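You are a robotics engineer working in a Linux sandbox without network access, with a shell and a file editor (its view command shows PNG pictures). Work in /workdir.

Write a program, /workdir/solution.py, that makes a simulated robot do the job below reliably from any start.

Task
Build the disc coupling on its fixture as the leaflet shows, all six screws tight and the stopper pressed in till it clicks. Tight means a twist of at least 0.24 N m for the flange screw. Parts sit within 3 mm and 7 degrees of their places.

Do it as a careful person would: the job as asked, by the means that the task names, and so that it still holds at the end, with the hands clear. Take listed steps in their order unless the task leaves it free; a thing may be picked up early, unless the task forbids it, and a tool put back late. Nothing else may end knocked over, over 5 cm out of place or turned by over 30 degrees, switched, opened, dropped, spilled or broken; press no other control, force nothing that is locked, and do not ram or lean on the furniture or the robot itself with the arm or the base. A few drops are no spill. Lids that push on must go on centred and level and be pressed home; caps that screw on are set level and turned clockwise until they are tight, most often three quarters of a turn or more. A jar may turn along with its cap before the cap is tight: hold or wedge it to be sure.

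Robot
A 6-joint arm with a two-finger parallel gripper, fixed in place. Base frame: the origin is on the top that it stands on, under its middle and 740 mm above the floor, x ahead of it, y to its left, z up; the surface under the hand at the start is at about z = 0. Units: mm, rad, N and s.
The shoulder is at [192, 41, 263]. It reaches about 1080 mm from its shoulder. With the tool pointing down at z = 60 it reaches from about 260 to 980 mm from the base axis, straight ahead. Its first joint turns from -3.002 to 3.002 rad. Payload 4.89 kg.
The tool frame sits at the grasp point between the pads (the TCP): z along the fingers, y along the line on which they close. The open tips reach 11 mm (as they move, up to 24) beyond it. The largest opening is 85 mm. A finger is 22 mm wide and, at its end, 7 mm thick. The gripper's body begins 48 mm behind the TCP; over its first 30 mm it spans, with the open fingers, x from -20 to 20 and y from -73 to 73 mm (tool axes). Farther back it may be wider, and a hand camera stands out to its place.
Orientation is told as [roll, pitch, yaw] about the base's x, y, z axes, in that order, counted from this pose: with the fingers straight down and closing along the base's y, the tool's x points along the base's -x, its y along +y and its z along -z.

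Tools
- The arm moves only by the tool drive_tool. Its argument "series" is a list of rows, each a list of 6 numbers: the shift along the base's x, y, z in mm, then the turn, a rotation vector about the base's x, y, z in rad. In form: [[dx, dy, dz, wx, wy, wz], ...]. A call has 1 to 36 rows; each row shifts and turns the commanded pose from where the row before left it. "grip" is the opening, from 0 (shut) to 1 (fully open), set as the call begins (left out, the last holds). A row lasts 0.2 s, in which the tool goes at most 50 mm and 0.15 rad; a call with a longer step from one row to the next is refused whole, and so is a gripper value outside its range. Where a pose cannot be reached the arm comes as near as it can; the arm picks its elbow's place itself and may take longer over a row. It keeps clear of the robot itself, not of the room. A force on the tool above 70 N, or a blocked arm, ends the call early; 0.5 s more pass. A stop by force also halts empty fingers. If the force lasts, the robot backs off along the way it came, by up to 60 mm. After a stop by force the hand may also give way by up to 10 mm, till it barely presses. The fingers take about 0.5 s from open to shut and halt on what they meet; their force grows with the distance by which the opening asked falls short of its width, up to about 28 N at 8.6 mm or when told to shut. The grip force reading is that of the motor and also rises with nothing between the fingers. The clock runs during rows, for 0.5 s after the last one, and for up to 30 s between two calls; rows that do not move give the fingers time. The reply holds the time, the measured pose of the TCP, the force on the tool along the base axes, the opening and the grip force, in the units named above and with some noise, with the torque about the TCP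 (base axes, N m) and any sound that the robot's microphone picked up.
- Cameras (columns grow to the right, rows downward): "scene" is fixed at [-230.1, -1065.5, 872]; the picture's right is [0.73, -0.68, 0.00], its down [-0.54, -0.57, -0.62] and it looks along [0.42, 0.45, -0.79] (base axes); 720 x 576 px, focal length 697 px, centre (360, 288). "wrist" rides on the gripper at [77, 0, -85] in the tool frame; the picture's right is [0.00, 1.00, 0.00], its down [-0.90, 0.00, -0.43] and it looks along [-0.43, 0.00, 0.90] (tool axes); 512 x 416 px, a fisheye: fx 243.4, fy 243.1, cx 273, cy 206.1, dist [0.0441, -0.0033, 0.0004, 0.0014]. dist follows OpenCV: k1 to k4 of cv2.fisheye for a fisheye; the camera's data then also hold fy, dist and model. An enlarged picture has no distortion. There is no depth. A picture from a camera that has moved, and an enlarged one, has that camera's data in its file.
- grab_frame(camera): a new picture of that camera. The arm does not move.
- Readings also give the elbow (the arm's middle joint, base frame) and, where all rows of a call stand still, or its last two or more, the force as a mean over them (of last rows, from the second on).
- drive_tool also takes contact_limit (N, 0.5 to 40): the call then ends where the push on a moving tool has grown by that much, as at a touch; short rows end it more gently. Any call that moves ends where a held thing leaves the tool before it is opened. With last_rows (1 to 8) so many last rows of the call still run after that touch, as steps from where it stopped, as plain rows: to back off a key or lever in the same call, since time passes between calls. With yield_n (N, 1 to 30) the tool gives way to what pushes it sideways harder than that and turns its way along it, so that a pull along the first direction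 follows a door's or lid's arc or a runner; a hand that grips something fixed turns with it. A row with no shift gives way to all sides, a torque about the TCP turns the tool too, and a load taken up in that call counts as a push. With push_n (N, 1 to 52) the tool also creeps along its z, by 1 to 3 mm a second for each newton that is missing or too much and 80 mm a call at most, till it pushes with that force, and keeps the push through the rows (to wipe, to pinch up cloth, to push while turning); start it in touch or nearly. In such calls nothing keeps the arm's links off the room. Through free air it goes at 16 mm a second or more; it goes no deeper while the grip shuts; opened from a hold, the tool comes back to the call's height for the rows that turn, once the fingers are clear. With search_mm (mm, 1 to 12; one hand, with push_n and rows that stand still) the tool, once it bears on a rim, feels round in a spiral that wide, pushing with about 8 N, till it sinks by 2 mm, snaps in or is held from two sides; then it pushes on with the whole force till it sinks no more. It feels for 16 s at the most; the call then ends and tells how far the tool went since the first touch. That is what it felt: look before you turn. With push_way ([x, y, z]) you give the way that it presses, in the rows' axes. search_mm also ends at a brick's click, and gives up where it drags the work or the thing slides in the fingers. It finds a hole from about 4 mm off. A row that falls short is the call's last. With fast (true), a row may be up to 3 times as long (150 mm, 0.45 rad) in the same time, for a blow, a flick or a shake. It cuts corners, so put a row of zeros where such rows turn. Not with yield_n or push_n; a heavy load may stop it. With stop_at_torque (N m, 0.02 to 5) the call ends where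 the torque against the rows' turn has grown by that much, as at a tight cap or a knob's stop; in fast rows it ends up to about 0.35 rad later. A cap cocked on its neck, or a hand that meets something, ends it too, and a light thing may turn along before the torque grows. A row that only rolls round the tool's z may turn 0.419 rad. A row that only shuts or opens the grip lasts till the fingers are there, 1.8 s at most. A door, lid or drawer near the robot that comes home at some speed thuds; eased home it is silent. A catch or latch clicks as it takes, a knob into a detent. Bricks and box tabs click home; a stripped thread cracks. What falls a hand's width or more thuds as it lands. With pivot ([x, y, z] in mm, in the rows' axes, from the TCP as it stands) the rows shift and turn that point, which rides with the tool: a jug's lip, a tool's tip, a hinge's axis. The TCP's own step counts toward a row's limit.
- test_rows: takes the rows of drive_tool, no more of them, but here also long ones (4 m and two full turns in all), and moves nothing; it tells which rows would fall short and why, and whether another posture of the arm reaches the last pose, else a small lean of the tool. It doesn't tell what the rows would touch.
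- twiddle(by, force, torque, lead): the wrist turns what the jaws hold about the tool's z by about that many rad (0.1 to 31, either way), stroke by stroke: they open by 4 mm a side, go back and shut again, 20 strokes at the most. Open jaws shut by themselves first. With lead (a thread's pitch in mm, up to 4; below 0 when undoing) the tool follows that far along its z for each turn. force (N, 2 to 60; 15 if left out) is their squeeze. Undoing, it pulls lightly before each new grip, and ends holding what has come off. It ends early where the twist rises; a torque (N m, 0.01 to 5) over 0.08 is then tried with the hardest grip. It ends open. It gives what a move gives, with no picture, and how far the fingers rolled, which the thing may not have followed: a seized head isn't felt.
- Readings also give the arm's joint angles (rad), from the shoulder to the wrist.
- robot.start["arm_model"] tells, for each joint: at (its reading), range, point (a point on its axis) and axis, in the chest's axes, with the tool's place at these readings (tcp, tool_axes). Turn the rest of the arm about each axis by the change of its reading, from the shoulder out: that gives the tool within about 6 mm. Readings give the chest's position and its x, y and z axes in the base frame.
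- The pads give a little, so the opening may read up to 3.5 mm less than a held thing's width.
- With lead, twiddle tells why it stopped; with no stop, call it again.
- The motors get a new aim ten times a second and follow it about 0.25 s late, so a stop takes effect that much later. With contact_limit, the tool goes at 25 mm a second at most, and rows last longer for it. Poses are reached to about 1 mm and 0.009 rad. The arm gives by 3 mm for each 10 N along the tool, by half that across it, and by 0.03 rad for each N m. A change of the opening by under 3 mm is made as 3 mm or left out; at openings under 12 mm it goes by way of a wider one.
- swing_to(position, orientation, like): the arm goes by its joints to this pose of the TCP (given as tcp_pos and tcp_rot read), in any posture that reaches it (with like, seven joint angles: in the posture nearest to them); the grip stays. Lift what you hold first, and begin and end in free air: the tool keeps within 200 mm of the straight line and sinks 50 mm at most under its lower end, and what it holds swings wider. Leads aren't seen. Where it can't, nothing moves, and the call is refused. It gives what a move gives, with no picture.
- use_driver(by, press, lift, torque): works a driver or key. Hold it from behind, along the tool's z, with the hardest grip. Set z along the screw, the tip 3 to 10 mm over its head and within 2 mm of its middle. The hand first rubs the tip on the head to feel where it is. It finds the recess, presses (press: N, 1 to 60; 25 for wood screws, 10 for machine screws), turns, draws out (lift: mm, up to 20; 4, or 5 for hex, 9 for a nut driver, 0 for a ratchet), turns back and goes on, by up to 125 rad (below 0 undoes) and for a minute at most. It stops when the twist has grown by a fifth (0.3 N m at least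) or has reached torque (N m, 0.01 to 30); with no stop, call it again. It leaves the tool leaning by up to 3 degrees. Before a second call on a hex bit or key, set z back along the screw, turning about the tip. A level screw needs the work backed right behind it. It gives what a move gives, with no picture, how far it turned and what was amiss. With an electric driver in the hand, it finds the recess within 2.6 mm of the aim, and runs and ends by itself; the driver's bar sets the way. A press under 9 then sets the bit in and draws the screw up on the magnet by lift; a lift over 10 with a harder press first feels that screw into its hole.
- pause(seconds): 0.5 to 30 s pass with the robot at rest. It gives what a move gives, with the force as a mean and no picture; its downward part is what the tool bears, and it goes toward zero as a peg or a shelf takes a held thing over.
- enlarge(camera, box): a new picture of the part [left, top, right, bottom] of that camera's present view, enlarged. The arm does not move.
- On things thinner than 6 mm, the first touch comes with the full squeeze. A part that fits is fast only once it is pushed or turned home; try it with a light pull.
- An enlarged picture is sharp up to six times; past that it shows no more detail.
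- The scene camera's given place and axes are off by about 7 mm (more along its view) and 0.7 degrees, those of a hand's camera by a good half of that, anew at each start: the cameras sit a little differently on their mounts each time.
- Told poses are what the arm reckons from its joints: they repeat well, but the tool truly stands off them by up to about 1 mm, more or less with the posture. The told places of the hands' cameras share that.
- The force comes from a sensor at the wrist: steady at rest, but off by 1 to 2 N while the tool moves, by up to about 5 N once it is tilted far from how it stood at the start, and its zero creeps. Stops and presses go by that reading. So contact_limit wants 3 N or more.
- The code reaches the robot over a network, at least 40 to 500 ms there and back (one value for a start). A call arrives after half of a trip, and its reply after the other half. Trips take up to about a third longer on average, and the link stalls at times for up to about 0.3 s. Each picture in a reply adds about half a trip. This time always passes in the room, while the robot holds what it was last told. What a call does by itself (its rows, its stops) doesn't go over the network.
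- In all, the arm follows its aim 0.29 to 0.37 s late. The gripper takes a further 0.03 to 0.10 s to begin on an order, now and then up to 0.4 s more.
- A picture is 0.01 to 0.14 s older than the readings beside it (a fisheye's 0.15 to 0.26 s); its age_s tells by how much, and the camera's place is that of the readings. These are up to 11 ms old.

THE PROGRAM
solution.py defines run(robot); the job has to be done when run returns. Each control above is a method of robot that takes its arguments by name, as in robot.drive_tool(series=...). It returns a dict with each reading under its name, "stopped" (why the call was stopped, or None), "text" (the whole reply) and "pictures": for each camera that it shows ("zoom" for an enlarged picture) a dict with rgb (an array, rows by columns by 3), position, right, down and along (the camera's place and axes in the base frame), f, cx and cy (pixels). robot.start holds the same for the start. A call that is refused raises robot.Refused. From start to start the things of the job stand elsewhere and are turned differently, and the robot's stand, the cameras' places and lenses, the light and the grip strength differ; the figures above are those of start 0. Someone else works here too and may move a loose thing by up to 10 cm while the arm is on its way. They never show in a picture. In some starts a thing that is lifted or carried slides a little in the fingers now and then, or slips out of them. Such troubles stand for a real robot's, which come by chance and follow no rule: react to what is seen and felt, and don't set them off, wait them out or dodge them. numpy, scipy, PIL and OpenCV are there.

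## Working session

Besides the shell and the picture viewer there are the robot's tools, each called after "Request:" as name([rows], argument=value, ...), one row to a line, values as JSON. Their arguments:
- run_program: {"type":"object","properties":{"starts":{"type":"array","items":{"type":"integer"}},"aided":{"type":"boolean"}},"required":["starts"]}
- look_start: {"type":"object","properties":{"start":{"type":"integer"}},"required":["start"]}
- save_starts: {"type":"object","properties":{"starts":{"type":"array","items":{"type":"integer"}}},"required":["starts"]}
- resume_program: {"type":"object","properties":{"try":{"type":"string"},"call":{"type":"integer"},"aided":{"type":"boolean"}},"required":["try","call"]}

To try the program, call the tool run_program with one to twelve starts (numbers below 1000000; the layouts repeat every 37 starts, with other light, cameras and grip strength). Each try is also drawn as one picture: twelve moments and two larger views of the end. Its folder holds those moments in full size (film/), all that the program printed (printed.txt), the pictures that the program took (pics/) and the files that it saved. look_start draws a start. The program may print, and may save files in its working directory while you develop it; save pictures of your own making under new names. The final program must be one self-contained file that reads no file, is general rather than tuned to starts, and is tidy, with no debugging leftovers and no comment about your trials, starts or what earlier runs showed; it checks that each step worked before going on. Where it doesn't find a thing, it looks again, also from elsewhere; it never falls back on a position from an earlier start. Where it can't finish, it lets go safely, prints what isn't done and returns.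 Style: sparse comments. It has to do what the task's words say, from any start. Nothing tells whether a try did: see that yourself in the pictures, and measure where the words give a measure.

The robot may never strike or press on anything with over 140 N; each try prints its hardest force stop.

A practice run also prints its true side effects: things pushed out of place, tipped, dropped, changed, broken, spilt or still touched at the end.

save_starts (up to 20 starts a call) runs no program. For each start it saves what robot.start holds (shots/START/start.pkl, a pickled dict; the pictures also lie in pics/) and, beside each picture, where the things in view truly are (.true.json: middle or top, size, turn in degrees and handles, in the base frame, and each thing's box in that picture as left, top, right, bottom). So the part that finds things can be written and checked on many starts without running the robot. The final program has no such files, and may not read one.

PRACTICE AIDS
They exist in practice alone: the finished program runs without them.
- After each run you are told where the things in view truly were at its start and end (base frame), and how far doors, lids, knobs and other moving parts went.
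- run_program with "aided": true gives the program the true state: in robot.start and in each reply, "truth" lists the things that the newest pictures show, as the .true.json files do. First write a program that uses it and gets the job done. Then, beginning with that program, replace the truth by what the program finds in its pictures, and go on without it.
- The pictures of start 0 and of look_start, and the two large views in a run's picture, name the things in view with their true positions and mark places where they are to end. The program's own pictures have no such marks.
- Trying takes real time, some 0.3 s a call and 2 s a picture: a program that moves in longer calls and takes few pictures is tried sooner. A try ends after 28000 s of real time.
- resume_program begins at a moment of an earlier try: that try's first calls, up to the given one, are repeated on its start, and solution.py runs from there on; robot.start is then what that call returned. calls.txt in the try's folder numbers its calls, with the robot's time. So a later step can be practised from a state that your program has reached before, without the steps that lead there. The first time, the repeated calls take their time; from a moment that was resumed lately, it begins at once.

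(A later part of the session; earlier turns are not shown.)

```bash
cd /workdir && cat src/e_survey.py src/f_plan.py
```

```text
# ---------------------------------------------------------------- finding things

class Grid:
    """Square cells on the table, round the origin of frame T and along its axes."""

    def __init__(self, T, cell, half=750.0):
        self.cell, self.n = cell, int(2 * half / cell)
        self.T = T @ frame([-half, -half, -T[2, 3]])
        i, j = np.mgrid[:self.n, :self.n]
        self.points = carry(self.T, np.dstack([j, i, 0 * i]) * cell)

    def thrown(self, view, image, z):
        """The image as it lies on the level z."""
        lens = np.array([[view.f, 0, view.centre[0]], [0, view.f, view.centre[1]], [0, 0, 1]])
        plane = np.column_stack([self.T[:3, :2] * self.cell, self.T[:3, 3] + UP * z - view.eye])
        return cv2.warpPerspective(image, lens @ view.C[:3, :3].T @ plane, (self.n, self.n),
                                   flags=cv2.INTER_NEAREST | cv2.WARP_INVERSE_MAP)

    def mean(self, image, r0, r1):
        """The mean over a ring round each cell."""
        k = int(r1 / self.cell)
        r = np.hypot(*np.mgrid[-k:k + 1, -k:k + 1]) * self.cell
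        kernel = ((r >= r0) & (r <= r1)).astype(np.float32)
        return cv2.filter2D(image, -1, kernel / kernel.sum())

    def cell_of(self, P):
        return carry(inv(self.T), P)[:, :2] / self.cell

    def within(self, point, radius):
        return np.hypot(self.points[..., 0] - point[0], self.points[..., 1] - point[1]) < radius

    def footprint(self, thing, margin, levels=None):
        """The cells within margin of the thing at any of these levels."""
        near = self.within(thing.middle, thing.shape.radius + margin)
        levels = np.arange(0, thing.corners[:, 2].max() + 3, 6.0) if levels is None else np.array(levels)
        near[near] = (thing.distance(self.points[near] + levels[:, None, None] * UP) < margin).any(0)
        return near


# For each kind: colours, their level, a ring that shows them, a ring that does not, the turn that repeats it.
SIGNS = {'fixture': ((GREY, WARM), 9, (0, 50), (70, 95), TAU),
         'rack': ((WARM,), 23, (0, 42), (60, 90), TAU / 2),
         'holder': ((GREY, DARK, RED), 30, (0, 28), (45, 60), TAU / 4),
         'thick hub': ((GREY,), 14, (14, 44), (49, 58), TAU / 3),
         'thin hub': ((BLUE,), 8, (14, 44), (49, 58), TAU / 3),
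         'disc': ((GREY, DARK, WARM), 12, (24, 40), (0, 16), TAU / 3),
         'stopper': ((WARM,), 15, (0, 11), (16, 22), 0),
         'screw': ((DARK,), 8, (0, 7), (22, 30), TAU),
         'bush': ((GREY,), 11, (4, 9), (13, 18), 0)}
# How a small part lies on its side: the tilt of its axis, and a point on the axis with its height.
LYING = {'screw': (1.36, -3.0, 8.0), 'bush': (TAU / 4, 8.0, 9.5), 'stopper': (1.15, 10.0, 12.7)}


def lying(kind, point, head, tilt=None, rise=0.0):
    usual, along, height = LYING[kind]
    T = flat(point[0], point[1], height + rise, head) @ frame([0, 0, 0], turn([0, tilt or usual, 0]))
    return T @ frame(-along * UP)


def is_near_big(point, others):
    return any(t.distance(point[None])[0] < 24 for t in others if t.shape.radius > 30)


def rest_poses(kind, point, others):
    """Groups of poses in which a thing of this kind may rest at the point."""
    heads = np.arange(0, TAU, 0.2)
    if kind == 'screw':
        rests = [(None, 0)] + [(1.83, 1.5), (1.0, 6.0), (None, 9.0)] * is_near_big(point + UP * 6, others)
        return [[lying(kind, point, head, *rest) for head in heads] for rest in rests] + \
            [[frame(point + UP * HEAD_TOP, DOWN)]]
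    turns = np.arange(0, SIGNS[kind][4] or 0.01, 0.08)
    groups = [[flat(point[0], point[1], 0, a) for a in turns]]
    if kind in LYING:
        groups.append([lying(kind, point, head) for head in heads])
    if kind == 'stopper':
        groups.append([frame(point + UP * 18, DOWN)])
    return groups


def likeness(views, thing, others):
    """1 where the thing's marks have its colour and, for a small one, the mat shows round it; else less."""
    def share(P, colours):
        seen = np.concatenate([view.labels_at(P, [thing, *others]) for view in views])
        return (np.isin(seen, colours).sum() + 0.5) / ((seen > 0).sum() + 1)
    like = min(1.0, 0.1 + 1.6 * share(carry(thing.T, thing.shape.marks), [thing.shape.colour]))
    if thing.shape.radius < 30 and thing.middle[2] < 20:
        r = thing.shape.radius + 8
        P = thing.middle + np.stack(np.meshgrid(*[np.linspace(-r, r, 17)] * 2, [0]), -1).reshape(-1, 3)
        like *= min(1.0, 0.3 + share(P[np.abs(thing.distance(P) - 7) < 3.5] * [1, 1, 0], [MAT]))
    return like


def best_views(views, point, radius, count):
    """The views that show a place best, each from another spot."""
    rated, chosen = [], []
    for view in views:
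        P = point + ring(radius, 0, 8)
        share = view.inside(view.project(P), 3)
        share = (share & ~view.hidden(P, ())).mean() if share.any() else 0
        if share > 0.45:
            rated.append((share ** 3 * min(view.scale(point), 2.0) * unit(view.eye - point)[2] ** 3, view))
    for _, view in sorted(rated, key=lambda r: -r[0]):
        if all(norm(view.eye - other.eye) > 20 for other in chosen):
            chosen.append(view)
    return chosen[:count]


def fitted(views, kind, poses, reach, others, loose, keep=3):
    """The best fit of edges and colours that starts from these poses, as (score, thing)."""
    fits, near = [], views[0].scale(poses[0][:3, 3]) > 3.5
    for _, T in search(views[0], model(kind), poses, reach, others, 5 if near else 2 + (reach > 15), keep):
        T, score = refine(views, model(kind), T, np.array(loose), others, sigmas=CLOSE if near else FAR)
        fits.append((score * likeness(views, Thing(kind, T), others), Thing(kind, T)))
    return max(fits, key=lambda fit: fit[0])


def best_rest(views, kind, point, others):
    """The likeliest way in which a thing of this kind rests near the point, the usual way tried first."""
    best = (-1.0, None)
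    for k, poses in enumerate(rest_poses(kind, point, others)):
        give = 0.12 if kind == 'screw' and k else 0.003
        loose = [9, 9, 0.3 + 15 * give, give, give, 0.3]
        score, thing = fitted(views, kind, poses, 6 + 0.35 * SIGNS[kind][2][1], others, loose)
        best = max(best, (score - (0.05 if kind == 'screw' else 0.12) * (k > 0), thing), key=lambda fit: fit[0])
        if best[0] > (0.85 if kind == 'screw' else 0.68):
            break
    return best


def beside(point, things, reach=110):
    return [t for t in things if t.distance(point[None])[0] < reach]


def clash(a, b):
    if a.kind == b.kind:
        return norm(a.middle - b.middle) < 14
    return not {a.kind, b.kind} & {'key', 'rack'} and b.distance(a.middle[None])[0] < 1


def find(kind, views, grid, known, count, odds):
    """Things of a kind beside those that are known, the best first; odds weighs each cell of the grid."""
    if kind == 'key':
        return find_key(views, grid, known, odds)
    colours, level, inner, outer, _ = SIGNS[kind]
    labels = np.array([grid.thrown(view, view.open_labels, level) for view in views])
    share = (np.isin(labels, colours).sum(0) / np.maximum((labels > 0).sum(0), 1)).astype(np.float32)
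    for thing in known:
        if kind != 'screw' or thing.kind != 'fixture':
            share[grid.footprint(thing, 1.5, [min(level, thing.corners[:, 2].max() - 1)])] = 0
    response = (grid.mean(share, *inner) - grid.mean(share, *outer)) * odds
    found = []

    def keep(score, thing):
        score *= sample(odds, grid.cell_of(thing.middle[None]))[0]
        if score > 0.36 and not any(clash(thing, other) for other in known):
            rivals = [fit for fit in found if clash(thing, fit[1])]
            if all(score > fit[0] for fit in rivals):
                found[:] = [fit for fit in found if fit not in rivals] + [(score, thing)]
    for rack in [t for t in known if t.kind == 'rack' and kind == 'screw']:
        for hole in carry(rack.T, RACK_HOLES):
            chosen = best_views(views, hole, 20, 3)
            if chosen:
                keep(*fitted(chosen, kind, [frame(hole + UP * 10)], 3, beside(hole, known), [2, 2, 2, .05, .05, 1e-3]))
    for _ in range(2 * count + (6 if inner[1] < 20 else 2)):
        at = np.unravel_index(response.argmax(), response.shape)
        if response[at] < 0.15 or sum(score > 0.75 for score, _ in found) >= count:
            break
        point = grid.points[at]
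        response[grid.within(point, max(inner[1] + 4, 18))] = 0
        chosen = best_views(views, point + UP * level, inner[1] + 14, 3)
        if chosen:
            keep(*best_rest(chosen, kind, point, beside(point, known)))
    return sorted(found, key=lambda fit: -fit[0])[:count]


def red_patch(view, point):
    """The red pixels near a point."""
    red = cv2.morphologyEx((view.labels == RED).astype(np.uint8), cv2.MORPH_OPEN, np.ones((3, 3), np.uint8))
    uv = np.argwhere(red)[:, ::-1]
    return uv[np.linalg.norm(uv - view.project(point), axis=1) < 85 * view.scale(point)]


def key_misfit(view, patch, R, tips):
    """For many poses of the key: how ill the handle fills the red patch, and the shaft is other than dark."""
    (balls, r), ways = SHAPES['key'].cushions[0], ring(1, 0, 16)[:, :2].T
    P = balls @ R.transpose(0, 2, 1) + tips[:, None]
    scale = view.scale(P)[..., None]
    off = ((view.project(P) @ ways + r * scale).max(1) - (patch @ ways).max(0)) / scale.mean(1)
    uv = view.project(tips[:, None] + R[:, None, :, 2] * np.arange(4, 80, 8)[:, None])
    u, v = np.clip(uv.round().astype(int), 0, view.size - 1).T
    pale = ~np.isin(view.labels[v, u].T, (DARK, RED)) & view.inside(uv)
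    return np.log1p(np.abs(off)).mean(1) + 0.8 * pale.mean(1)


def key_fit(views, T, along, spread, others, axes=np.eye(3)):
    """The key's pose as (score, thing), sought within a spread of shifts and turns about a place on its axis."""
    patches = [(view, red_patch(view, carry(T, UP * KEY_GRIP))) for view in views]
    patches = [(view, patch) for view, patch in patches if len(patch) > 150]
    chance, spread, d = np.random.default_rng(0), np.array(spread), np.zeros((1, 6))
    pivot = T @ frame(UP * along)
    for share in (1, 1, 0.5, 0.25, 0.12, 0.06, 0.03):
        d = np.vstack([d, chance.choice(d, 3000) * (share < 1) + chance.normal(size=(3000, 6)) * spread * share])
        R = Rotation.from_rotvec(d[:, 3:] @ axes.T).as_matrix() @ T[:3, :3]
        tips = pivot[:3, 3] + d[:, :3] @ axes.T - R[:, :, 2] * along
        cost = sum(key_misfit(*seen, R, tips) for seen in patches) + 0.1 * np.maximum(-tips[:, 2], 0)
        d = d[np.argsort(cost + 0.004 * ((d / spread) ** 2).sum(1))[:30]]
    shapes, fits = [Thing('key', frame(-UP * along))], []
    for start in (pivot, nudged(pivot, (d[0].reshape(2, 3) @ axes.T).ravel())):
        T, score = refine(views, shapes, start, np.minimum(spread, [3, 3, 3, 0.1, 0.1, 0.1]), others, axes, FAR)
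        key = Thing('key', T @ shapes[0].T)
        fits.append((score * likeness(views, key, others), key))
    return fits[fits[1][0] > fits[0][0] + 0.02]


def find_key(views, grid, known, odds):
    """The key in any pose, where most pictures agree on something red."""
    signs = [np.select([view.open_labels == RED, view.open_labels > 0], [1, -1]).astype(np.float32) for view in views]
    levels = np.arange(12, 110, 15.0)
    votes = np.array([grid.mean(sum(grid.thrown(*seen, z) for seen in zip(views, signs)), 0, 6) * odds for z in levels])
    k, *at = np.unravel_index(votes.argmax(), votes.shape)
    point = grid.points[tuple(at)] + UP * levels[k]
    chosen = best_views(views, point, 60, 3)
    if votes.max() < 0.3 or not chosen:
        return []
    view, others = chosen[0], beside(point, known)
    ray = view.C[:3, :3] @ np.r_[red_patch(view, point).mean(0) - view.centre, view.f]
    point = view.eye + ray * (point - view.eye)[2] / ray[2]
    fits = [key_fit(chosen, frame(point - UP * KEY_GRIP), KEY_GRIP, [3, 3, 30, 1, 1, 1], others, swing(UP, -ray))]
    for a in np.arange(4) * TAU / 4:
        T = fits[0][1].T @ frame(UP * KEY_GRIP, turn([a, 0, 0])) @ frame(-UP * KEY_GRIP)
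        fits.append(key_fit(chosen, T, KEY_GRIP, [2, 2, 6, 0.15, 0.15, 0.15], others))
    return [fit for fit in [max(fits, key=lambda fit: fit[0])] if fit[0] > 0.4]


LEVELS = np.array([10.0, 20.0, 35.0, 60.0, 100.0, 140.0, 200.0, 280.0])


def heights_seen(views, grid):
    """For each cell, the lowest level at which some picture looks through it onto the mat."""
    mats = [cv2.erode((view.labels == MAT).astype(np.uint8), np.ones((7, 7), np.uint8)) for view in views]
    height = np.full((grid.n, grid.n), LEVELS[-1])
    for z in np.r_[LEVELS[-2::-1], 0]:
        height[sum(grid.thrown(view, mat, z) for view, mat in zip(views, mats)) > 0] = z
    return height


def find_leaflet(height, grid):
    """The board that leans back behind the fixture; the grid's x points to the front."""
    mid = grid.n // 2
    edge = mid - int(np.median((height[mid - 15:mid + 15, mid::-1] == LEVELS[-1]).argmax(1)))
    runs = ndimage.label(height[:, edge - 2] > 0)[0]
    rows = np.flatnonzero(runs == np.median(runs[mid - 15:mid + 15]))
    shape, half = Shape(), (np.ptp(rows) + 1) * grid.cell / 2
    shape.prism(rectangle(half, 150, (0, 150)), -70, 0, (half, 150), (0, 150))
    foot = np.array([edge + 0.5, rows.mean(), 0]) * grid.cell
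    return Thing('leaflet', grid.T @ frame(foot, turn([0, -0.49, 0]) @ np.eye(3)[[2, 0, 1]]), shape.close())


# ---------------------------------------------------------------- planning

BLOCKED = 100.0
TURNS = np.arange(24) * TAU / 24

# For each kind: its width in the jaws and their opening, the grasp's place on its axis,
# the least and the greatest depth of that place in the pads, and how far the tips may sink below it.
GRASPS = {'thick hub': (36.0, 60.0, 21.5, 0.0, 6.0, 6.0), 'thin hub': (36.0, 60.0, 21.5, 0.0, 6.0, 6.0),
          'disc': (82.8, 85.1, 7.0, 0.0, 3.0, 3.0), 'bush': (19.0, 34.0, 7.5, 0.0, 3.0, 3.0),
          'stopper': (26.0, 42.0, 12.5, 0.0, 3.0, 3.0), 'screw': (18.0, 32.0, 0.75, 3.5, 5.0, 9.0),
          'key': (16.0, 34.0, KEY_GRIP, 22.5, 28.5, 28.5)}
TIP_HEIGHT = 1.4

Grip = namedtuple('Grip', 'tool width opening cost')
Plan = namedtuple('Plan', 'cost thing grip target', defaults=(BLOCKED, None, None, None))


def lean_of(tool):
    return angle(tool[:3, 2], -UP)


def lean_cost(lean):
    return 10 * lean ** 2 + 6 * lean


def grip_at(point, closing, lean, width, opening, least, most, sink):
    """The hand closes along a line through the point and leans about that line, its lowest corner kept up."""
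    z = turn(closing * lean) @ unit(closing * closing[2] - UP)
    x = np.cross(closing, z)
    sink = min(sink, point[2] - TIP_HEIGHT - abs(closing[2]) * (opening / 2 + 6.6))
    inset = np.clip((sink + least * z[2]) / max(abs(x[2]), 1e-3), 3.5, 11)
    depth = np.clip((sink - inset * abs(x[2])) / -z[2], 0.7 * least, most)
    tool = frame(point + x * np.sign(x[2]) * (11 - inset) - z * (tip_reach(width) - depth),
                 np.column_stack([x, closing, z]))
    oblique = max(0.8 - unit(carry(tool, MOUNT[:3, 3]) - point)[2], 0)
    return Grip(tool, width, opening, lean_cost(lean_of(tool)) + 8 * oblique + 25 * abs(closing[2]))


def grips(thing, makeshift=False):
    """All ways to take hold of a thing, the plainest first; makeshift ones serve only to move it aside."""
    width, opening, along, least, most, sink = GRASPS[thing.kind]
    point, axis = carry(thing.T, UP * along), thing.T[:3, 2]
    ways, leans = [heading(a) for a in TURNS], np.arange(-6, 7) * 0.17
    if thing.kind in ('disc', 'key'):
        ways = [heading(yaw_of(thing.T) + TAU / 4 + a) for a in TURNS[::4 if thing.kind == 'disc' else 12]]
    elif abs(axis[2]) < 0.8:
        across, leans = unit(np.cross(UP, axis)), np.arange(-10, 11) * 0.113
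        ways = [side * turn(axis * roll) @ across for side in (1, -1) for roll in (0, 0.11, -0.11)]
        least, sink = max(least, 1.5), 9.0

    def family(extra, point, ways, *sizes):
        found = [grip_at(point, way, lean, *sizes) for way in ways for lean in leans]
        return [grip._replace(cost=grip.cost + extra) for grip in found]
    found = family(0, point, ways, width, opening, least, most, sink)
    if thing.kind in LYING:
        found += family(6, point, ways, width, width + 6, least, most, sink)
    if makeshift and thing.kind == 'screw' and abs(axis[2]) < 0.8:
        for along in (-15, -21):
            by_shank = family(10, carry(thing.T, UP * along), ways[::3], 7.6, 17.0, 2.0, 3.5, 4.5)
            found += [grip for grip in by_shank if grip.tool[:3, 2] @ axis > -0.17]
        if axis[2] > 0:
            ends = [side * unit(axis * [1, 1, 0]) for side in (1, -1)]
            found += family(12, thing.middle * [1, 1, 0] + UP * 5.5, ends, 35.3, 50.0, 1.0, 4.0, 9.0)
    return sorted(found, key=lambda grip: grip.cost)


def release_width(width):
    return min(width + 11, 85.1)


@lru_cache(None)
def body_cloud(kind):
    shape = SHAPES[kind]
    lines = [np.linspace(a, b, 2 + int((b - a) / 14)) for a, b in zip(shape.lo, shape.hi)]
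    P = np.stack(np.meshgrid(*lines), -1).reshape(-1, 3)
    return P[shape.distance(P) < 8]


def within_reach(T):
    """The pose itself or, if it is too far out, the nearest towards the arm's base."""
    inward = unit((FIRST_AXIS - T[:3, 3]) * [1, 1, 0])
    return next((P for P in (shifted(T, inward * d) for d in range(0, 200, 8)) if reachable(P)), T)


class Room:
    """The things that are known, and a map of heights for all else."""

    def __init__(self, grid, height, things):
        self.grid, self.things, self.banned = grid, things, []
        self.leaflet = find_leaflet(height, grid)
        height[grid.footprint(self.leaflet, 20, np.arange(0, 260, 20.0))] = 0
        front = np.flatnonzero((height == 0).sum(0) > 20).max()
        height[:, front - 3:] = 0
        self.height = height
        self.update()

    def update(self):
        for thing in self.things:
            self.height[self.grid.footprint(thing, 10 + 0.45 * thing.corners[:, 2].max())] = 0
        height = np.maximum(self.height, 140 * ndimage.binary_opening(self.height > 0, np.ones((6, 6))))
        self.maps = np.dstack([ndimage.distance_transform_edt(height <= z) * self.grid.cell
                               for z in np.r_[0, LEVELS[:-1]]]).astype(np.float32)

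    def unknown(self, P):
        """How far each point is from all that the map holds."""
        i, j = np.clip(self.grid.cell_of(P).round().astype(int), 0, self.grid.n - 1).T
        return np.hypot(self.maps[j, i], np.maximum(P[:, 2:] - LEVELS, 0)).min(1)

    def crowding(self, P, rooms, skip=(), floor=0.0):
        """A cost for how near the points come to anything: BLOCKED or more if they lack their room."""
        low = (P[:, 2] - rooms).min() - floor
        spares = [max((self.unknown(P) - rooms).min() - 6, -5)] + [low] * int(low < 0)
        lo, hi = (P - rooms[:, None]).min(0), (P + rooms[:, None]).max(0)
        for thing in [*self.things, self.leaflet]:
            middle, reach = thing.middle, thing.shape.radius + 6
            if thing not in skip and (middle > lo - reach).all() and (middle < hi + reach).all():
                near = ((P - middle) ** 2).sum(1) < (rooms + reach) ** 2
                if near.any():
                    spares.append((thing.distance(P[near]) - rooms[near]).min())
        spares = np.array(spares)
        return float((0.15 * np.clip(6 - spares, 0, 6) ** 2 + (spares < 0) * (BLOCKED - 10 * spares)).sum())

    def robot_cloud(self, tool, width, joints):
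        P, rooms = hand_cloud(round(width))
        links = np.vstack([np.linspace(joints[0], joints[1], 6), joints[2:]])
        return np.vstack([carry(tool, P), links]), np.r_[rooms, np.full(len(links), 60.0)]

    def pose_cost(self, tool, widths, skip, rise):
        """What it costs to stand at a pose that is entered from above, and the last joint's angle there."""
        found, top = solve_arm(tool), shifted(tool, UP * rise)
        if found is None or not allowed(found[0]) or not reachable(top) or abs(found[0][5]) > 2.85:
            return 3 * BLOCKED, 0.0
        if found[0][0] < -1.8 and not reachable(shifted(tool, UP * (rise + 60))):
            return 3 * BLOCKED, 0.0
        cost = 6.0 * (not reachable(shifted(top, 14 * unit((tool[:3, 3] - FIRST_AXIS) * [1, 1, 0]))))
        cost += 12.0 * sum(norm(gap(T, tool) * [1, 1, 1, 40, 40, 40]) < 14 for T in self.banned)
        for width in widths:
            if cost < BLOCKED:
                cost += self.crowding(*self.robot_cloud(tool, width, found[1]), skip)
        return cost, found[0][5]

    def grip_cost(self, thing, grip, skip=()):
        cost, roll = self.pose_cost(grip.tool, (grip.width, grip.opening), (thing, *skip), hover_of(thing.kind) + 8)
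        return cost + grip.cost, roll

    def placing(self, thing, hold, width, targets, roll, bound=BLOCKED, memory=None):
        """The best target for a thing held like this, as (cost, pose); earlier targets are preferred."""
        best, memory = (bound, None), {} if memory is None else memory
        for T in targets:
            tool = T @ inv(hold)
            cost = lean_cost(lean_of(tool)) + 0.5 * max(T[2, 3] - targets[0][2, 3], 0) * (thing.kind != 'key')
            if cost < best[0]:
                name = (tool[:3] * [30, 30, 30, 1.5]).round().astype(int).tobytes()
                if name not in memory:
                    memory[name] = self.pose_cost(tool, (width, release_width(width)), (thing,), 48)
                cost += memory[name][0] + 0.25 * abs(memory[name][1] - roll)
                best = min(best, (cost, T), key=lambda choice: choice[0])
        return best

    def plan(self, things, targets, roll, skip=(), makeshift=False):
        """The best way to bring one of these things to one of the targets; its thing is None if there is none."""
        best, memory, choices = Plan(), {}, []
        ups = np.array([T[2, :3] for T in targets])
        for thing in things:
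            bound = BLOCKED
            for grip in grips(thing, makeshift):
                turned = np.arccos(np.clip((ups @ (-grip.tool[:3, 2] @ thing.T[:3, :3])).max(), -1, 1))
                least = lean_cost(turned)
                if turned < (1.2 if makeshift else 0.95) and grip.cost + least < bound:
                    cost, grip_roll = self.grip_cost(thing, grip, skip)
                    cost += 0.25 * abs(grip_roll - roll)
                    bound = min(bound, cost + least + 25)
                    choices.append((cost + least, cost, grip_roll, thing, grip))
        for least, cost, grip_roll, thing, grip in sorted(choices, key=lambda choice: choice[0]):
            if least < best.cost:
                more, T = self.placing(thing, inv(grip.tool) @ thing.T, grip.width, targets, grip_roll,
                                       best.cost - cost, memory)
                best = best if T is None else Plan(cost + more, thing, grip, T)
        return best

    def handy(self, thing, poses, targets, count):
        """Those of the poses from which the thing could best go on to one of the targets."""
        was, rated = thing.T, []
        for thing.T in poses:
            rated.append((self.plan([thing], targets, 0.0).cost, thing.T))
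        thing.T = was
        return [T for cost, T in sorted(rated, key=lambda r: r[0])[:count] if cost < BLOCKED]

    def free_spots(self, thing, count):
        """Open places on the table, in easy reach and apart from each other."""
        P = self.grid.points[::4, ::4].reshape(-1, 3)
        far = np.linalg.norm((P - FIRST_AXIS)[:, :2], axis=1)
        P = P[(far > 520) & (far < 750) & (self.height[::4, ::4].ravel() == 0)]
        P = P[np.abs(carry(inv(self.things[0].T), P)[:, :2]).max(1) < 270]
        clear = np.min([self.unknown(P)] + [t.distance(P + UP * 6) - 30 * (t.shape.radius > 75)
                                            for t in [*self.things, self.leaflet] if t is not thing], axis=0)
        worth = np.minimum(clear, 75 + thing.shape.radius) - 0.03 * np.linalg.norm(P - thing.middle, axis=1)
        spots = []
        for k in np.argsort(-worth):
            if len(spots) < count and clear[k] > thing.shape.radius + 12 and all(norm(P[k] - p) > 70 for p in spots):
                spots.append(P[k])
        return spots

    def way_cost(self, corners, width, load, hold, bound):
        cargo = carry(hold, body_cloud(load.kind)) if load else np.zeros((0, 3))
        poses = corners[:1] + [T for a, b in zip(corners, corners[1:]) for T in steps_between(a, b, 24, 0.2)]
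        worst = 0.0
        for T in poses:
            found = solve_arm(T)
            if found is None or not allowed(found[0]):
                worst = max(worst, 1.5 * BLOCKED)
            if found is not None:
                P, rooms = self.robot_cloud(T, width, found[1])
                worst = max(worst, self.crowding(np.vstack([P, carry(T, cargo)]),
                                                 np.r_[rooms, np.zeros(len(cargo))] + 10, (load,), 26))
            if worst >= bound:
                break
        return worst

    def route(self, start, goal, width, load=None, hold=None):
        """Corners of the lowest way that is clear: up, across and down, perhaps by way of an upright pose."""
        best = (np.inf, None)
        for level, detour in [(z, 0) for z in (0, 70, 90, 110, 135, 165, 200)] + \
                [(z, k) for z in (135, 200, 260, 340) for k in (0, 1, 2, 3)]:
            a, b = (within_reach(shifted(T, UP * max(level - T[2, 3], 0))) for T in (start, goal))
            middle = 0.3 * (a[:3, 3] + b[:3, 3]) + 0.4 * (self.things[0].middle * [1, 1, 0] + UP * max(level, a[2, 3]))
            righted = [within_reach(frame(middle, swing(T[:3, 2], -UP) @ T[:3, :3])) for T in (a, b)]
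            corners = [a, *([], righted[:1], righted[1:], righted)[detour], b]
            best = min(best, (self.way_cost(corners, width, load, hold, best[0]), corners), key=lambda way: way[0])
            if best[0] < BLOCKED:
                break
        return best[1] + [goal]


def hover_of(kind):
    return 55.0 if kind == 'key' else 38.0
```

```bash
cd /workdir && cat src/g_bench.py
```

```text
# ---------------------------------------------------------------- looking, taking and putting

KIT = {'rack': 1, 'key': 1, 'holder': 1, 'thick hub': 1, 'thin hub': 1, 'disc': 1, 'stopper': 1, 'screw': 6, 'bush': 6}
ROUND_THE_FIXTURE = [(150, -130, 0), (170, 170, 0), (0, 300, 0), (-130, 170, 0), (-130, -110, 0), (0, -230, 0)]
# How far above its place each part first meets what it goes on to.
ENTRY = {'thick hub': 27.0, 'bush': 3.0, 'disc': 10.0, 'thin hub': 4.0, 'stopper': 8.0, 'screw': 16.0}


class Trouble(Exception):
    """The job cannot go on."""


class Mishap(Exception):
    """A step has to be tried again, after a new look at the table near this place."""

    def __init__(self, text, place=None):
        super().__init__(text)
        self.place = place


def viewpoint(point, height=440.0):
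    """A pose from which the wrist camera looks down on a place, leaning outwards if it is far."""
    d = (point - FIRST_AXIS) * [1, 1, 0]
    for a in azimuth(d) + np.arange(0, 1.5, 0.04):
        out = heading(a)
        for pull in range(0, 600, 15):
            R = turn(np.cross(out, UP) * np.arctan(pull / height)) @ turn(UP * a) @ DOWN
            eye = FIRST_AXIS * [1, 1, 0] + out * (max(norm(d) - 50, 400) - pull) + UP * height
            T = frame(eye - R @ MOUNT[:3, 3], R)
            found = solve_arm(shifted(T, out * 15))
            if found is not None and found[0][2] > 0.25:
                break
        if reachable(T) and solve_arm(T)[0][0] > -1.82:
            break
    return T


def upright_tool(point, yaw):
    return frame(point, turn(UP * yaw) @ DOWN)


class Bench:
    """The arm, what is known of the table, and the thing in the hand with its pose there (hold)."""

    def __init__(self, robot):
        self.arm = Arm(robot)
        self.things, self.built, self.doubts = [], [], []
        self.room = self.grid = self.odds = self.held = self.hold = self.grip = None

    def loose(self, *kinds):
        return [t for t in self.things if t.kind in kinds and t not in self.built]

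    def one(self, kind):
        if not self.loose(kind):
            raise Mishap('the %s is not in sight' % kind, self.things[0].middle)
        return self.loose(kind)[0]

    def others(self, thing):
        if self.held:
            self.held.T = self.arm.T @ self.hold
        return [t for t in beside(thing.middle, self.things) if t is not thing]

    # Moving

    def go(self, goal, width=None):
        arm = self.arm
        corners = [goal] if self.room is None else \
            self.room.route(arm.aim, goal, max(width or 0, arm.width), self.held, self.hold)
        path = [arm.aim]
        for T in corners:
            if norm(gap(path[-1], T)) > 1e-3:
                path += steps_between(path[-1], T, 45, 0.14) + [T]
        done = arm.run(path[1:] + [goal], free=True, **({} if width is None else {'grip': min(width / 85.1, 1.0)}))
        self.mind_load()
        if not done:
            arm.follow([goal], rest=1, free=True, contact_limit=10)
            self.mind_load()
        if norm(gap(arm.T, goal) * [1, 1, 1, 60, 60, 60]) > 8:
            if self.room is not None:
                self.room.banned.append(goal)
            raise Mishap('the arm did not get to its place')

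    def rise(self, by, **options):
        self.arm.follow([within_reach(shifted(self.arm.aim, UP * by))], rest=1, free=True, **options)
        self.mind_load()

    def mind_load(self):
        if self.held and self.arm.width < max(self.grip.width - 12, 0.45 * self.grip.width):
            thing, self.held = self.held, None
            self.things.remove(thing)
            raise Mishap('the %s slipped from the fingers' % thing.kind, self.arm.T[:3, 3])

    def leave_start(self):
        """Up to where nothing is in the way, after a swing away from the mast if that is near."""
        T, a = self.arm.aim, -1.7 - self.arm.reply['joint angles'][0]
        lift = UP * max(355 - T[2, 3], 0)
        if a > 0.1:
            arc = [frame(FIRST_AXIS) @ flat(0, 0, 0, s) @ frame(-FIRST_AXIS) @ T for s in np.linspace(0, a, 6)[1:]]
            self.arm.follow(arc, rest=1)
        self.arm.follow([within_reach(shifted(self.arm.aim, lift))], rest=1, free=True)

    # Looking over the table

    def scan(self, point):
        self.go(viewpoint(point), None if self.held else 85.1)
        return [self.arm.enlarge([u - 78, v - 78, u + 78, v + 78]) for v in (78, 178) for u in (143, 273, 403)]

    def see_pads(self):
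        """Finds the camera's mount from pictures of the finger pads."""
        arm, views = self.arm, []
        for width in (21, 50, 85.1):
            arm.grip(width, 5)
            views.append(arm.zoom(carry(arm.T, pad_shape(arm.width).edges[:, :3])))
        view = views[0]
        _, T = search(view, [Thing('pads', np.eye(4), pad_shape(view.width))],
                      [view.tool @ frame(UP * dz) for dz in range(-9, 10, 3)], 12, blur=3, ways=view.tool[:3, :2].T)[0]
        arm.mount = inv(T) @ view.C
        for chosen in (views[:1], views):
            arm.mount, _ = calibrated(arm.mount, chosen, [], (6, 4, 3, 2))
        return views

    def find_fixture(self, middle):
        grid, views = Grid(frame(middle), 2.5), []
        for point in [middle] + [middle + 190 * heading(a) for a in TURNS[::4]]:
            views += self.scan(point)
            found = find('fixture', views, grid, [], 1, grid.within(middle, 420).astype(np.float32))
            if found and found[0][0] > 0.55:
                return found[0][1], views
        raise Trouble('the fixture was not found')

    def calibrate(self, pads, sights, views):
        self.arm.mount, _ = calibrated(self.arm.mount, pads, sights, FAR)
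        for view in views:
            view.C = view.tool @ self.arm.mount

    def survey(self):
        scene = self.arm.robot.start['pictures']['scene']
        middle = np.array(scene['position']) - np.array(scene['along']) * scene['position'][2] / scene['along'][2]
        self.leave_start()
        self.go(viewpoint(middle))
        pads = self.see_pads()
        fixture, views = self.find_fixture(middle)
        for point in carry(fixture.T, ROUND_THE_FIXTURE):
            views += self.scan(point)
        far = best_views(views, fixture.middle, 70, 7)
        self.calibrate(pads, [(fixture, far)], views)
        near, yaw = [], azimuth(fixture.middle - FIRST_AXIS)
        self.go(upright_tool(fixture.middle + UP * 300, yaw))
        for side in (-1, 1):
            self.go(upright_tool(fixture.middle + heading(yaw + side * 1.4) * 30 + UP * 110, yaw + side * 1.4))
            near.append(self.arm.zoom(fixture.corners))
        self.calibrate(pads, [(fixture, far + near)], views)
        self.things.append(fixture)
        self.built.append(fixture)
        self.grid, coarse = Grid(fixture.T, 2.5), Grid(fixture.T, 5.0)
        self.room = Room(coarse, heights_seen(views, coarse), self.things)
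        away = np.linalg.norm(self.grid.points - fixture.T[:3, 3], axis=2)
        on_mat = self.room.leaflet.distance(self.grid.points) > 5
        self.odds = (np.clip(1.55 - away / 600, 0, 1) * (away < 600) * on_mat).astype(np.float32)
        self.take_stock(views)
        if self.missing():
            self.look_about(fixture.middle, views)

    def missing(self):
        counts = {kind: count - sum(t.kind == kind for t in self.things) for kind, count in KIT.items()}
        return {kind: count for kind, count in counts.items() if count > 0}

    def take_stock(self, views):
        """Checks the loose things that these pictures show, and looks for those that are missing."""
        for thing in self.loose(*KIT):
            chosen = best_views(views, thing.middle, thing.shape.radius, 2)
            if chosen and thing is not self.held and unit(chosen[0].eye - thing.middle)[2] > 0.8:
                if fitted(chosen, thing.kind, [thing.T], 3, self.others(thing), [2, 2, 0.3, 0.01, 0.01, 0.05])[0] < 0.5:
                    self.things.remove(thing)
        for kind, count in self.missing().items():
            odds = self.odds.copy()
            for doubt in self.doubts:
                odds[self.grid.within(doubt.middle, 14)] *= 0.75 if doubt.kind == kind else 1.0
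            known = [t for t in self.things if t is not self.held]
            self.things += [thing for _, thing in find(kind, views, self.grid, known, count, odds)]
        self.room.update()

    def look_about(self, place, views=()):
        """Looks near a place, then farther and farther afield, until nothing is missing."""
        views, fixture = list(views), self.things[0]
        inward = unit((fixture.middle - place) * [1, 1, 0] + [1, 0, 0])
        round_it = carry(fixture.T, 0.8 * np.array(ROUND_THE_FIXTURE))
        for points in ([place], [place + 130 * inward], round_it[::2], round_it[1::2]):
            for point in points:
                local = np.clip(carry(inv(fixture.T), point), [-150, -300, 0], [300, 360, 0])
                views += self.scan(carry(fixture.T, local))
            self.take_stock(views)
            if not self.missing():
                return

    # Looking closely

    def look(self, thing):
        """Fits a loose thing's pose anew from near by."""
        view = self.arm.zoom(thing.corners, 7)
        tilt = tilt_of(thing.T)
        plain = thing.corners[:, 2].min() < 6 and min(abs(tilt - a) for a in (0, 1.36, TAU / 4, TAU / 2)) < 0.03
        round_one = thing.kind in LYING and abs(np.cos(tilt)) > 0.8
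        turns = [0.0] if round_one else np.arange(-4, 5) * (0.07 if thing.kind in LYING else 0.025)
        poses = [frame(thing.middle) @ flat(0, 0, 0, a) @ frame(-thing.middle) @ thing.T for a in turns]
        loose = [3, 3, 0.2, 1e-3, 1e-3, 0.2] if plain else [3, 3, 1.0, 0.06, 0.06, 0.2]
        score, fit = fitted([view], thing.kind, poses, 7, self.others(thing), loose) if view else (0.0, None)
        if score < 0.42:
            self.things.remove(thing)
            self.doubts.append(thing)
            raise Mishap('the %s is not where it was' % thing.kind, thing.middle)
        thing.T = fit.T

    def refit(self, thing, loose, T=None):
        """The pose of a built part as it shows from here, and how well it does."""
        T = thing.T if T is None else T
        view = self.arm.zoom(Thing(thing.kind, T).corners, 3)
        if view is None:
            return T, 0.0
        return refine([view], model(thing.kind), T, np.array(loose), self.others(thing))

    def check_hold(self):
        """Fits the held thing's pose in the hand anew; it may have slid between the pads."""
        thing, T = self.held, self.arm.T @ self.hold
        view = self.arm.zoom(Thing(thing.kind, T).corners, 6)
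        shapes, axes, others = model(thing.kind), view.tool[:3, :3], self.others(thing)
        loose = np.array([2, 0.3, 1, 0.03, 0.08, 0.03])
        best, score = refine([view], shapes, T, loose, others, axes)
        if score < 0.7:
            pivot = carry(T, UP * GRASPS[thing.kind][2])
            poses = [frame(pivot, turn(axes[:, 1] * a)) @ frame(-pivot) @ T for a in np.arange(-6, 7) * 0.05]
            for _, T in search(view, shapes, poses, 8, others, 5, 3, axes.T[[0, 2]]):
                T, rival = refine([view], shapes, T, loose * 2, others, axes)
                if rival > score + 0.08:
                    best, score = T, rival
        if score > 0.3:
            self.hold = inv(view.tool) @ best
        return score > 0.3

    # Taking and putting

    def take(self, thing, grip):
        arm, hover = self.arm, hover_of(thing.kind)
        self.go(shifted(grip.tool, UP * hover), grip.opening)
        self.look(thing)
        planned, usual = grip.tool, grip.width == GRASPS[thing.kind][0]
        grip = min((g for g in grips(thing, not usual) if g.opening == grip.opening),
                   key=lambda g: norm(gap(g.tool, planned) * [1, 1, 1, 200, 200, 200]), default=grip)
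        if self.room.grip_cost(thing, grip)[0] >= BLOCKED + 15:
            raise Mishap('there is no room for the fingers at the %s' % thing.kind)
        top = max(thing.corners[:, 2].max() - (grip.tool[2, 3] - tip_reach(grip.opening)), 0)
        arm.follow([shifted(grip.tool, UP * min(top + 5, hover))], rest=2, free=True)
        arm.follow([grip.tool], step=5, rest=1, contact_limit=5)
        if arm.T[2, 3] - grip.tool[2, 3] > 2.0:
            self.room.banned.append(planned)
            self.rise(hover)
            raise Mishap('the fingers met something at the %s' % thing.kind, thing.middle)
        arm.grip(0)
        if abs(arm.width + 0.6 - grip.width) > 2.6:
            self.room.banned.append(planned)
            arm.grip(grip.opening)
            self.rise(hover)
            raise Mishap('the fingers missed the %s' % thing.kind, thing.middle)
        self.held, self.grip, self.hold = thing, grip, inv(arm.T) @ thing.T
        self.hold[1, 3] -= carry(self.hold, UP * GRASPS[thing.kind][2])[1] * usual
        self.rise(hover + 8, step=15)

    def lower(self, target, entry, limit=6):
        """Brings the held thing down on to its place; gives how far above that it stopped."""
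        arm, tool = self.arm, target @ inv(self.hold)
        arm.follow([shifted(tool, UP * (entry + 4))], step=20, rest=2, free=True)
        arm.follow([shifted(tool, UP * -1.5 * (self.held.kind != 'screw'))], step=2, rest=1, contact_limit=limit)
        self.mind_load()
        return arm.T[2, 3] - tool[2, 3]

    def let_go(self, rise=42):
        thing, self.held = self.held, None
        thing.T = self.arm.T @ self.hold
        self.arm.grip(release_width(self.grip.width))
        self.rise(rise, step=15)

    def choose_place(self, targets):
        return self.room.placing(self.held, self.hold, self.grip.width, targets, self.arm.roll)[1]

    def resting_places(self, thing, onward):
        """Lists of poses on the open table, first those from which the thing can go on to an onward target."""
        spots, kind = self.room.free_spots(thing, 3), thing.kind
        up = [flat(p[0], p[1], 0, a) for p in spots for a in TURNS[::2]]
        down = [lying(kind, T[:3, 3], yaw_of(T)) for T in up if kind in LYING]
        if kind == 'screw':
            rests = [(None, 0.5), (None, 2.5), (1.6, 3.0), (1.85, 3.5)]
            for poses in (self.room.handy(thing, down, onward, 12) if onward else [], down):
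                yield [lying(kind, carry(T, UP * LYING[kind][1]), azimuth(T[:3, 2]), *rest) for rest in rests for T in poses]
        else:
            yield [shifted(T, UP * lift) for lift in (0, 1.5, 3) for T in up]
            yield [shifted(T, UP * lift) for lift in (0.5, 2.5) for T in down]

    def set_down(self, onward=(), places=None):
        """Puts the held thing down on the open table."""
        thing = self.held
        for targets in [places] if places else self.resting_places(thing, onward):
            target = self.choose_place(targets)
            if target is not None:
                self.go(shifted(target @ inv(self.hold), UP * 38))
                self.lower(target, 6, 4)
                self.let_go()
                if tilt_of(target) > 0.5:
                    thing.T = lying(thing.kind, carry(target, UP * LYING[thing.kind][1]), azimuth(target[:3, 2]))
                else:
                    thing.T = shifted(target, -UP * target[2, 3])
                return
        if places:
            return self.set_down()
        raise Trouble('there is no place to put the %s down' % thing.kind)

    def set_aside(self, thing, onward=()):
        """Moves a loose part to the open table, if the hand can get at it."""
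        if any(self.room.grip_cost(thing, grip)[0] < BLOCKED for grip in grips(thing, True)):
            for targets in self.resting_places(thing, onward):
                plan = self.room.plan([thing], targets, self.arm.roll, makeshift=True) if targets else Plan()
                if plan.thing:
                    self.take(thing, plan.grip)
                    self.set_down(places=targets)
                    return True
        return False

    def persist(self, step, what, tries=9):
        """Repeats a step until it gives a result, looking over the table after each mishap."""
        place = None
        for _ in range(tries):
            try:
                if place is not None:
                    self.look_about(place)
                place, result = None, step()
                if result:
                    return result
            except Mishap as mishap:
                print('%s: %s' % (what, mishap))
                place = mishap.place
        raise Trouble('%s failed' % what)
```

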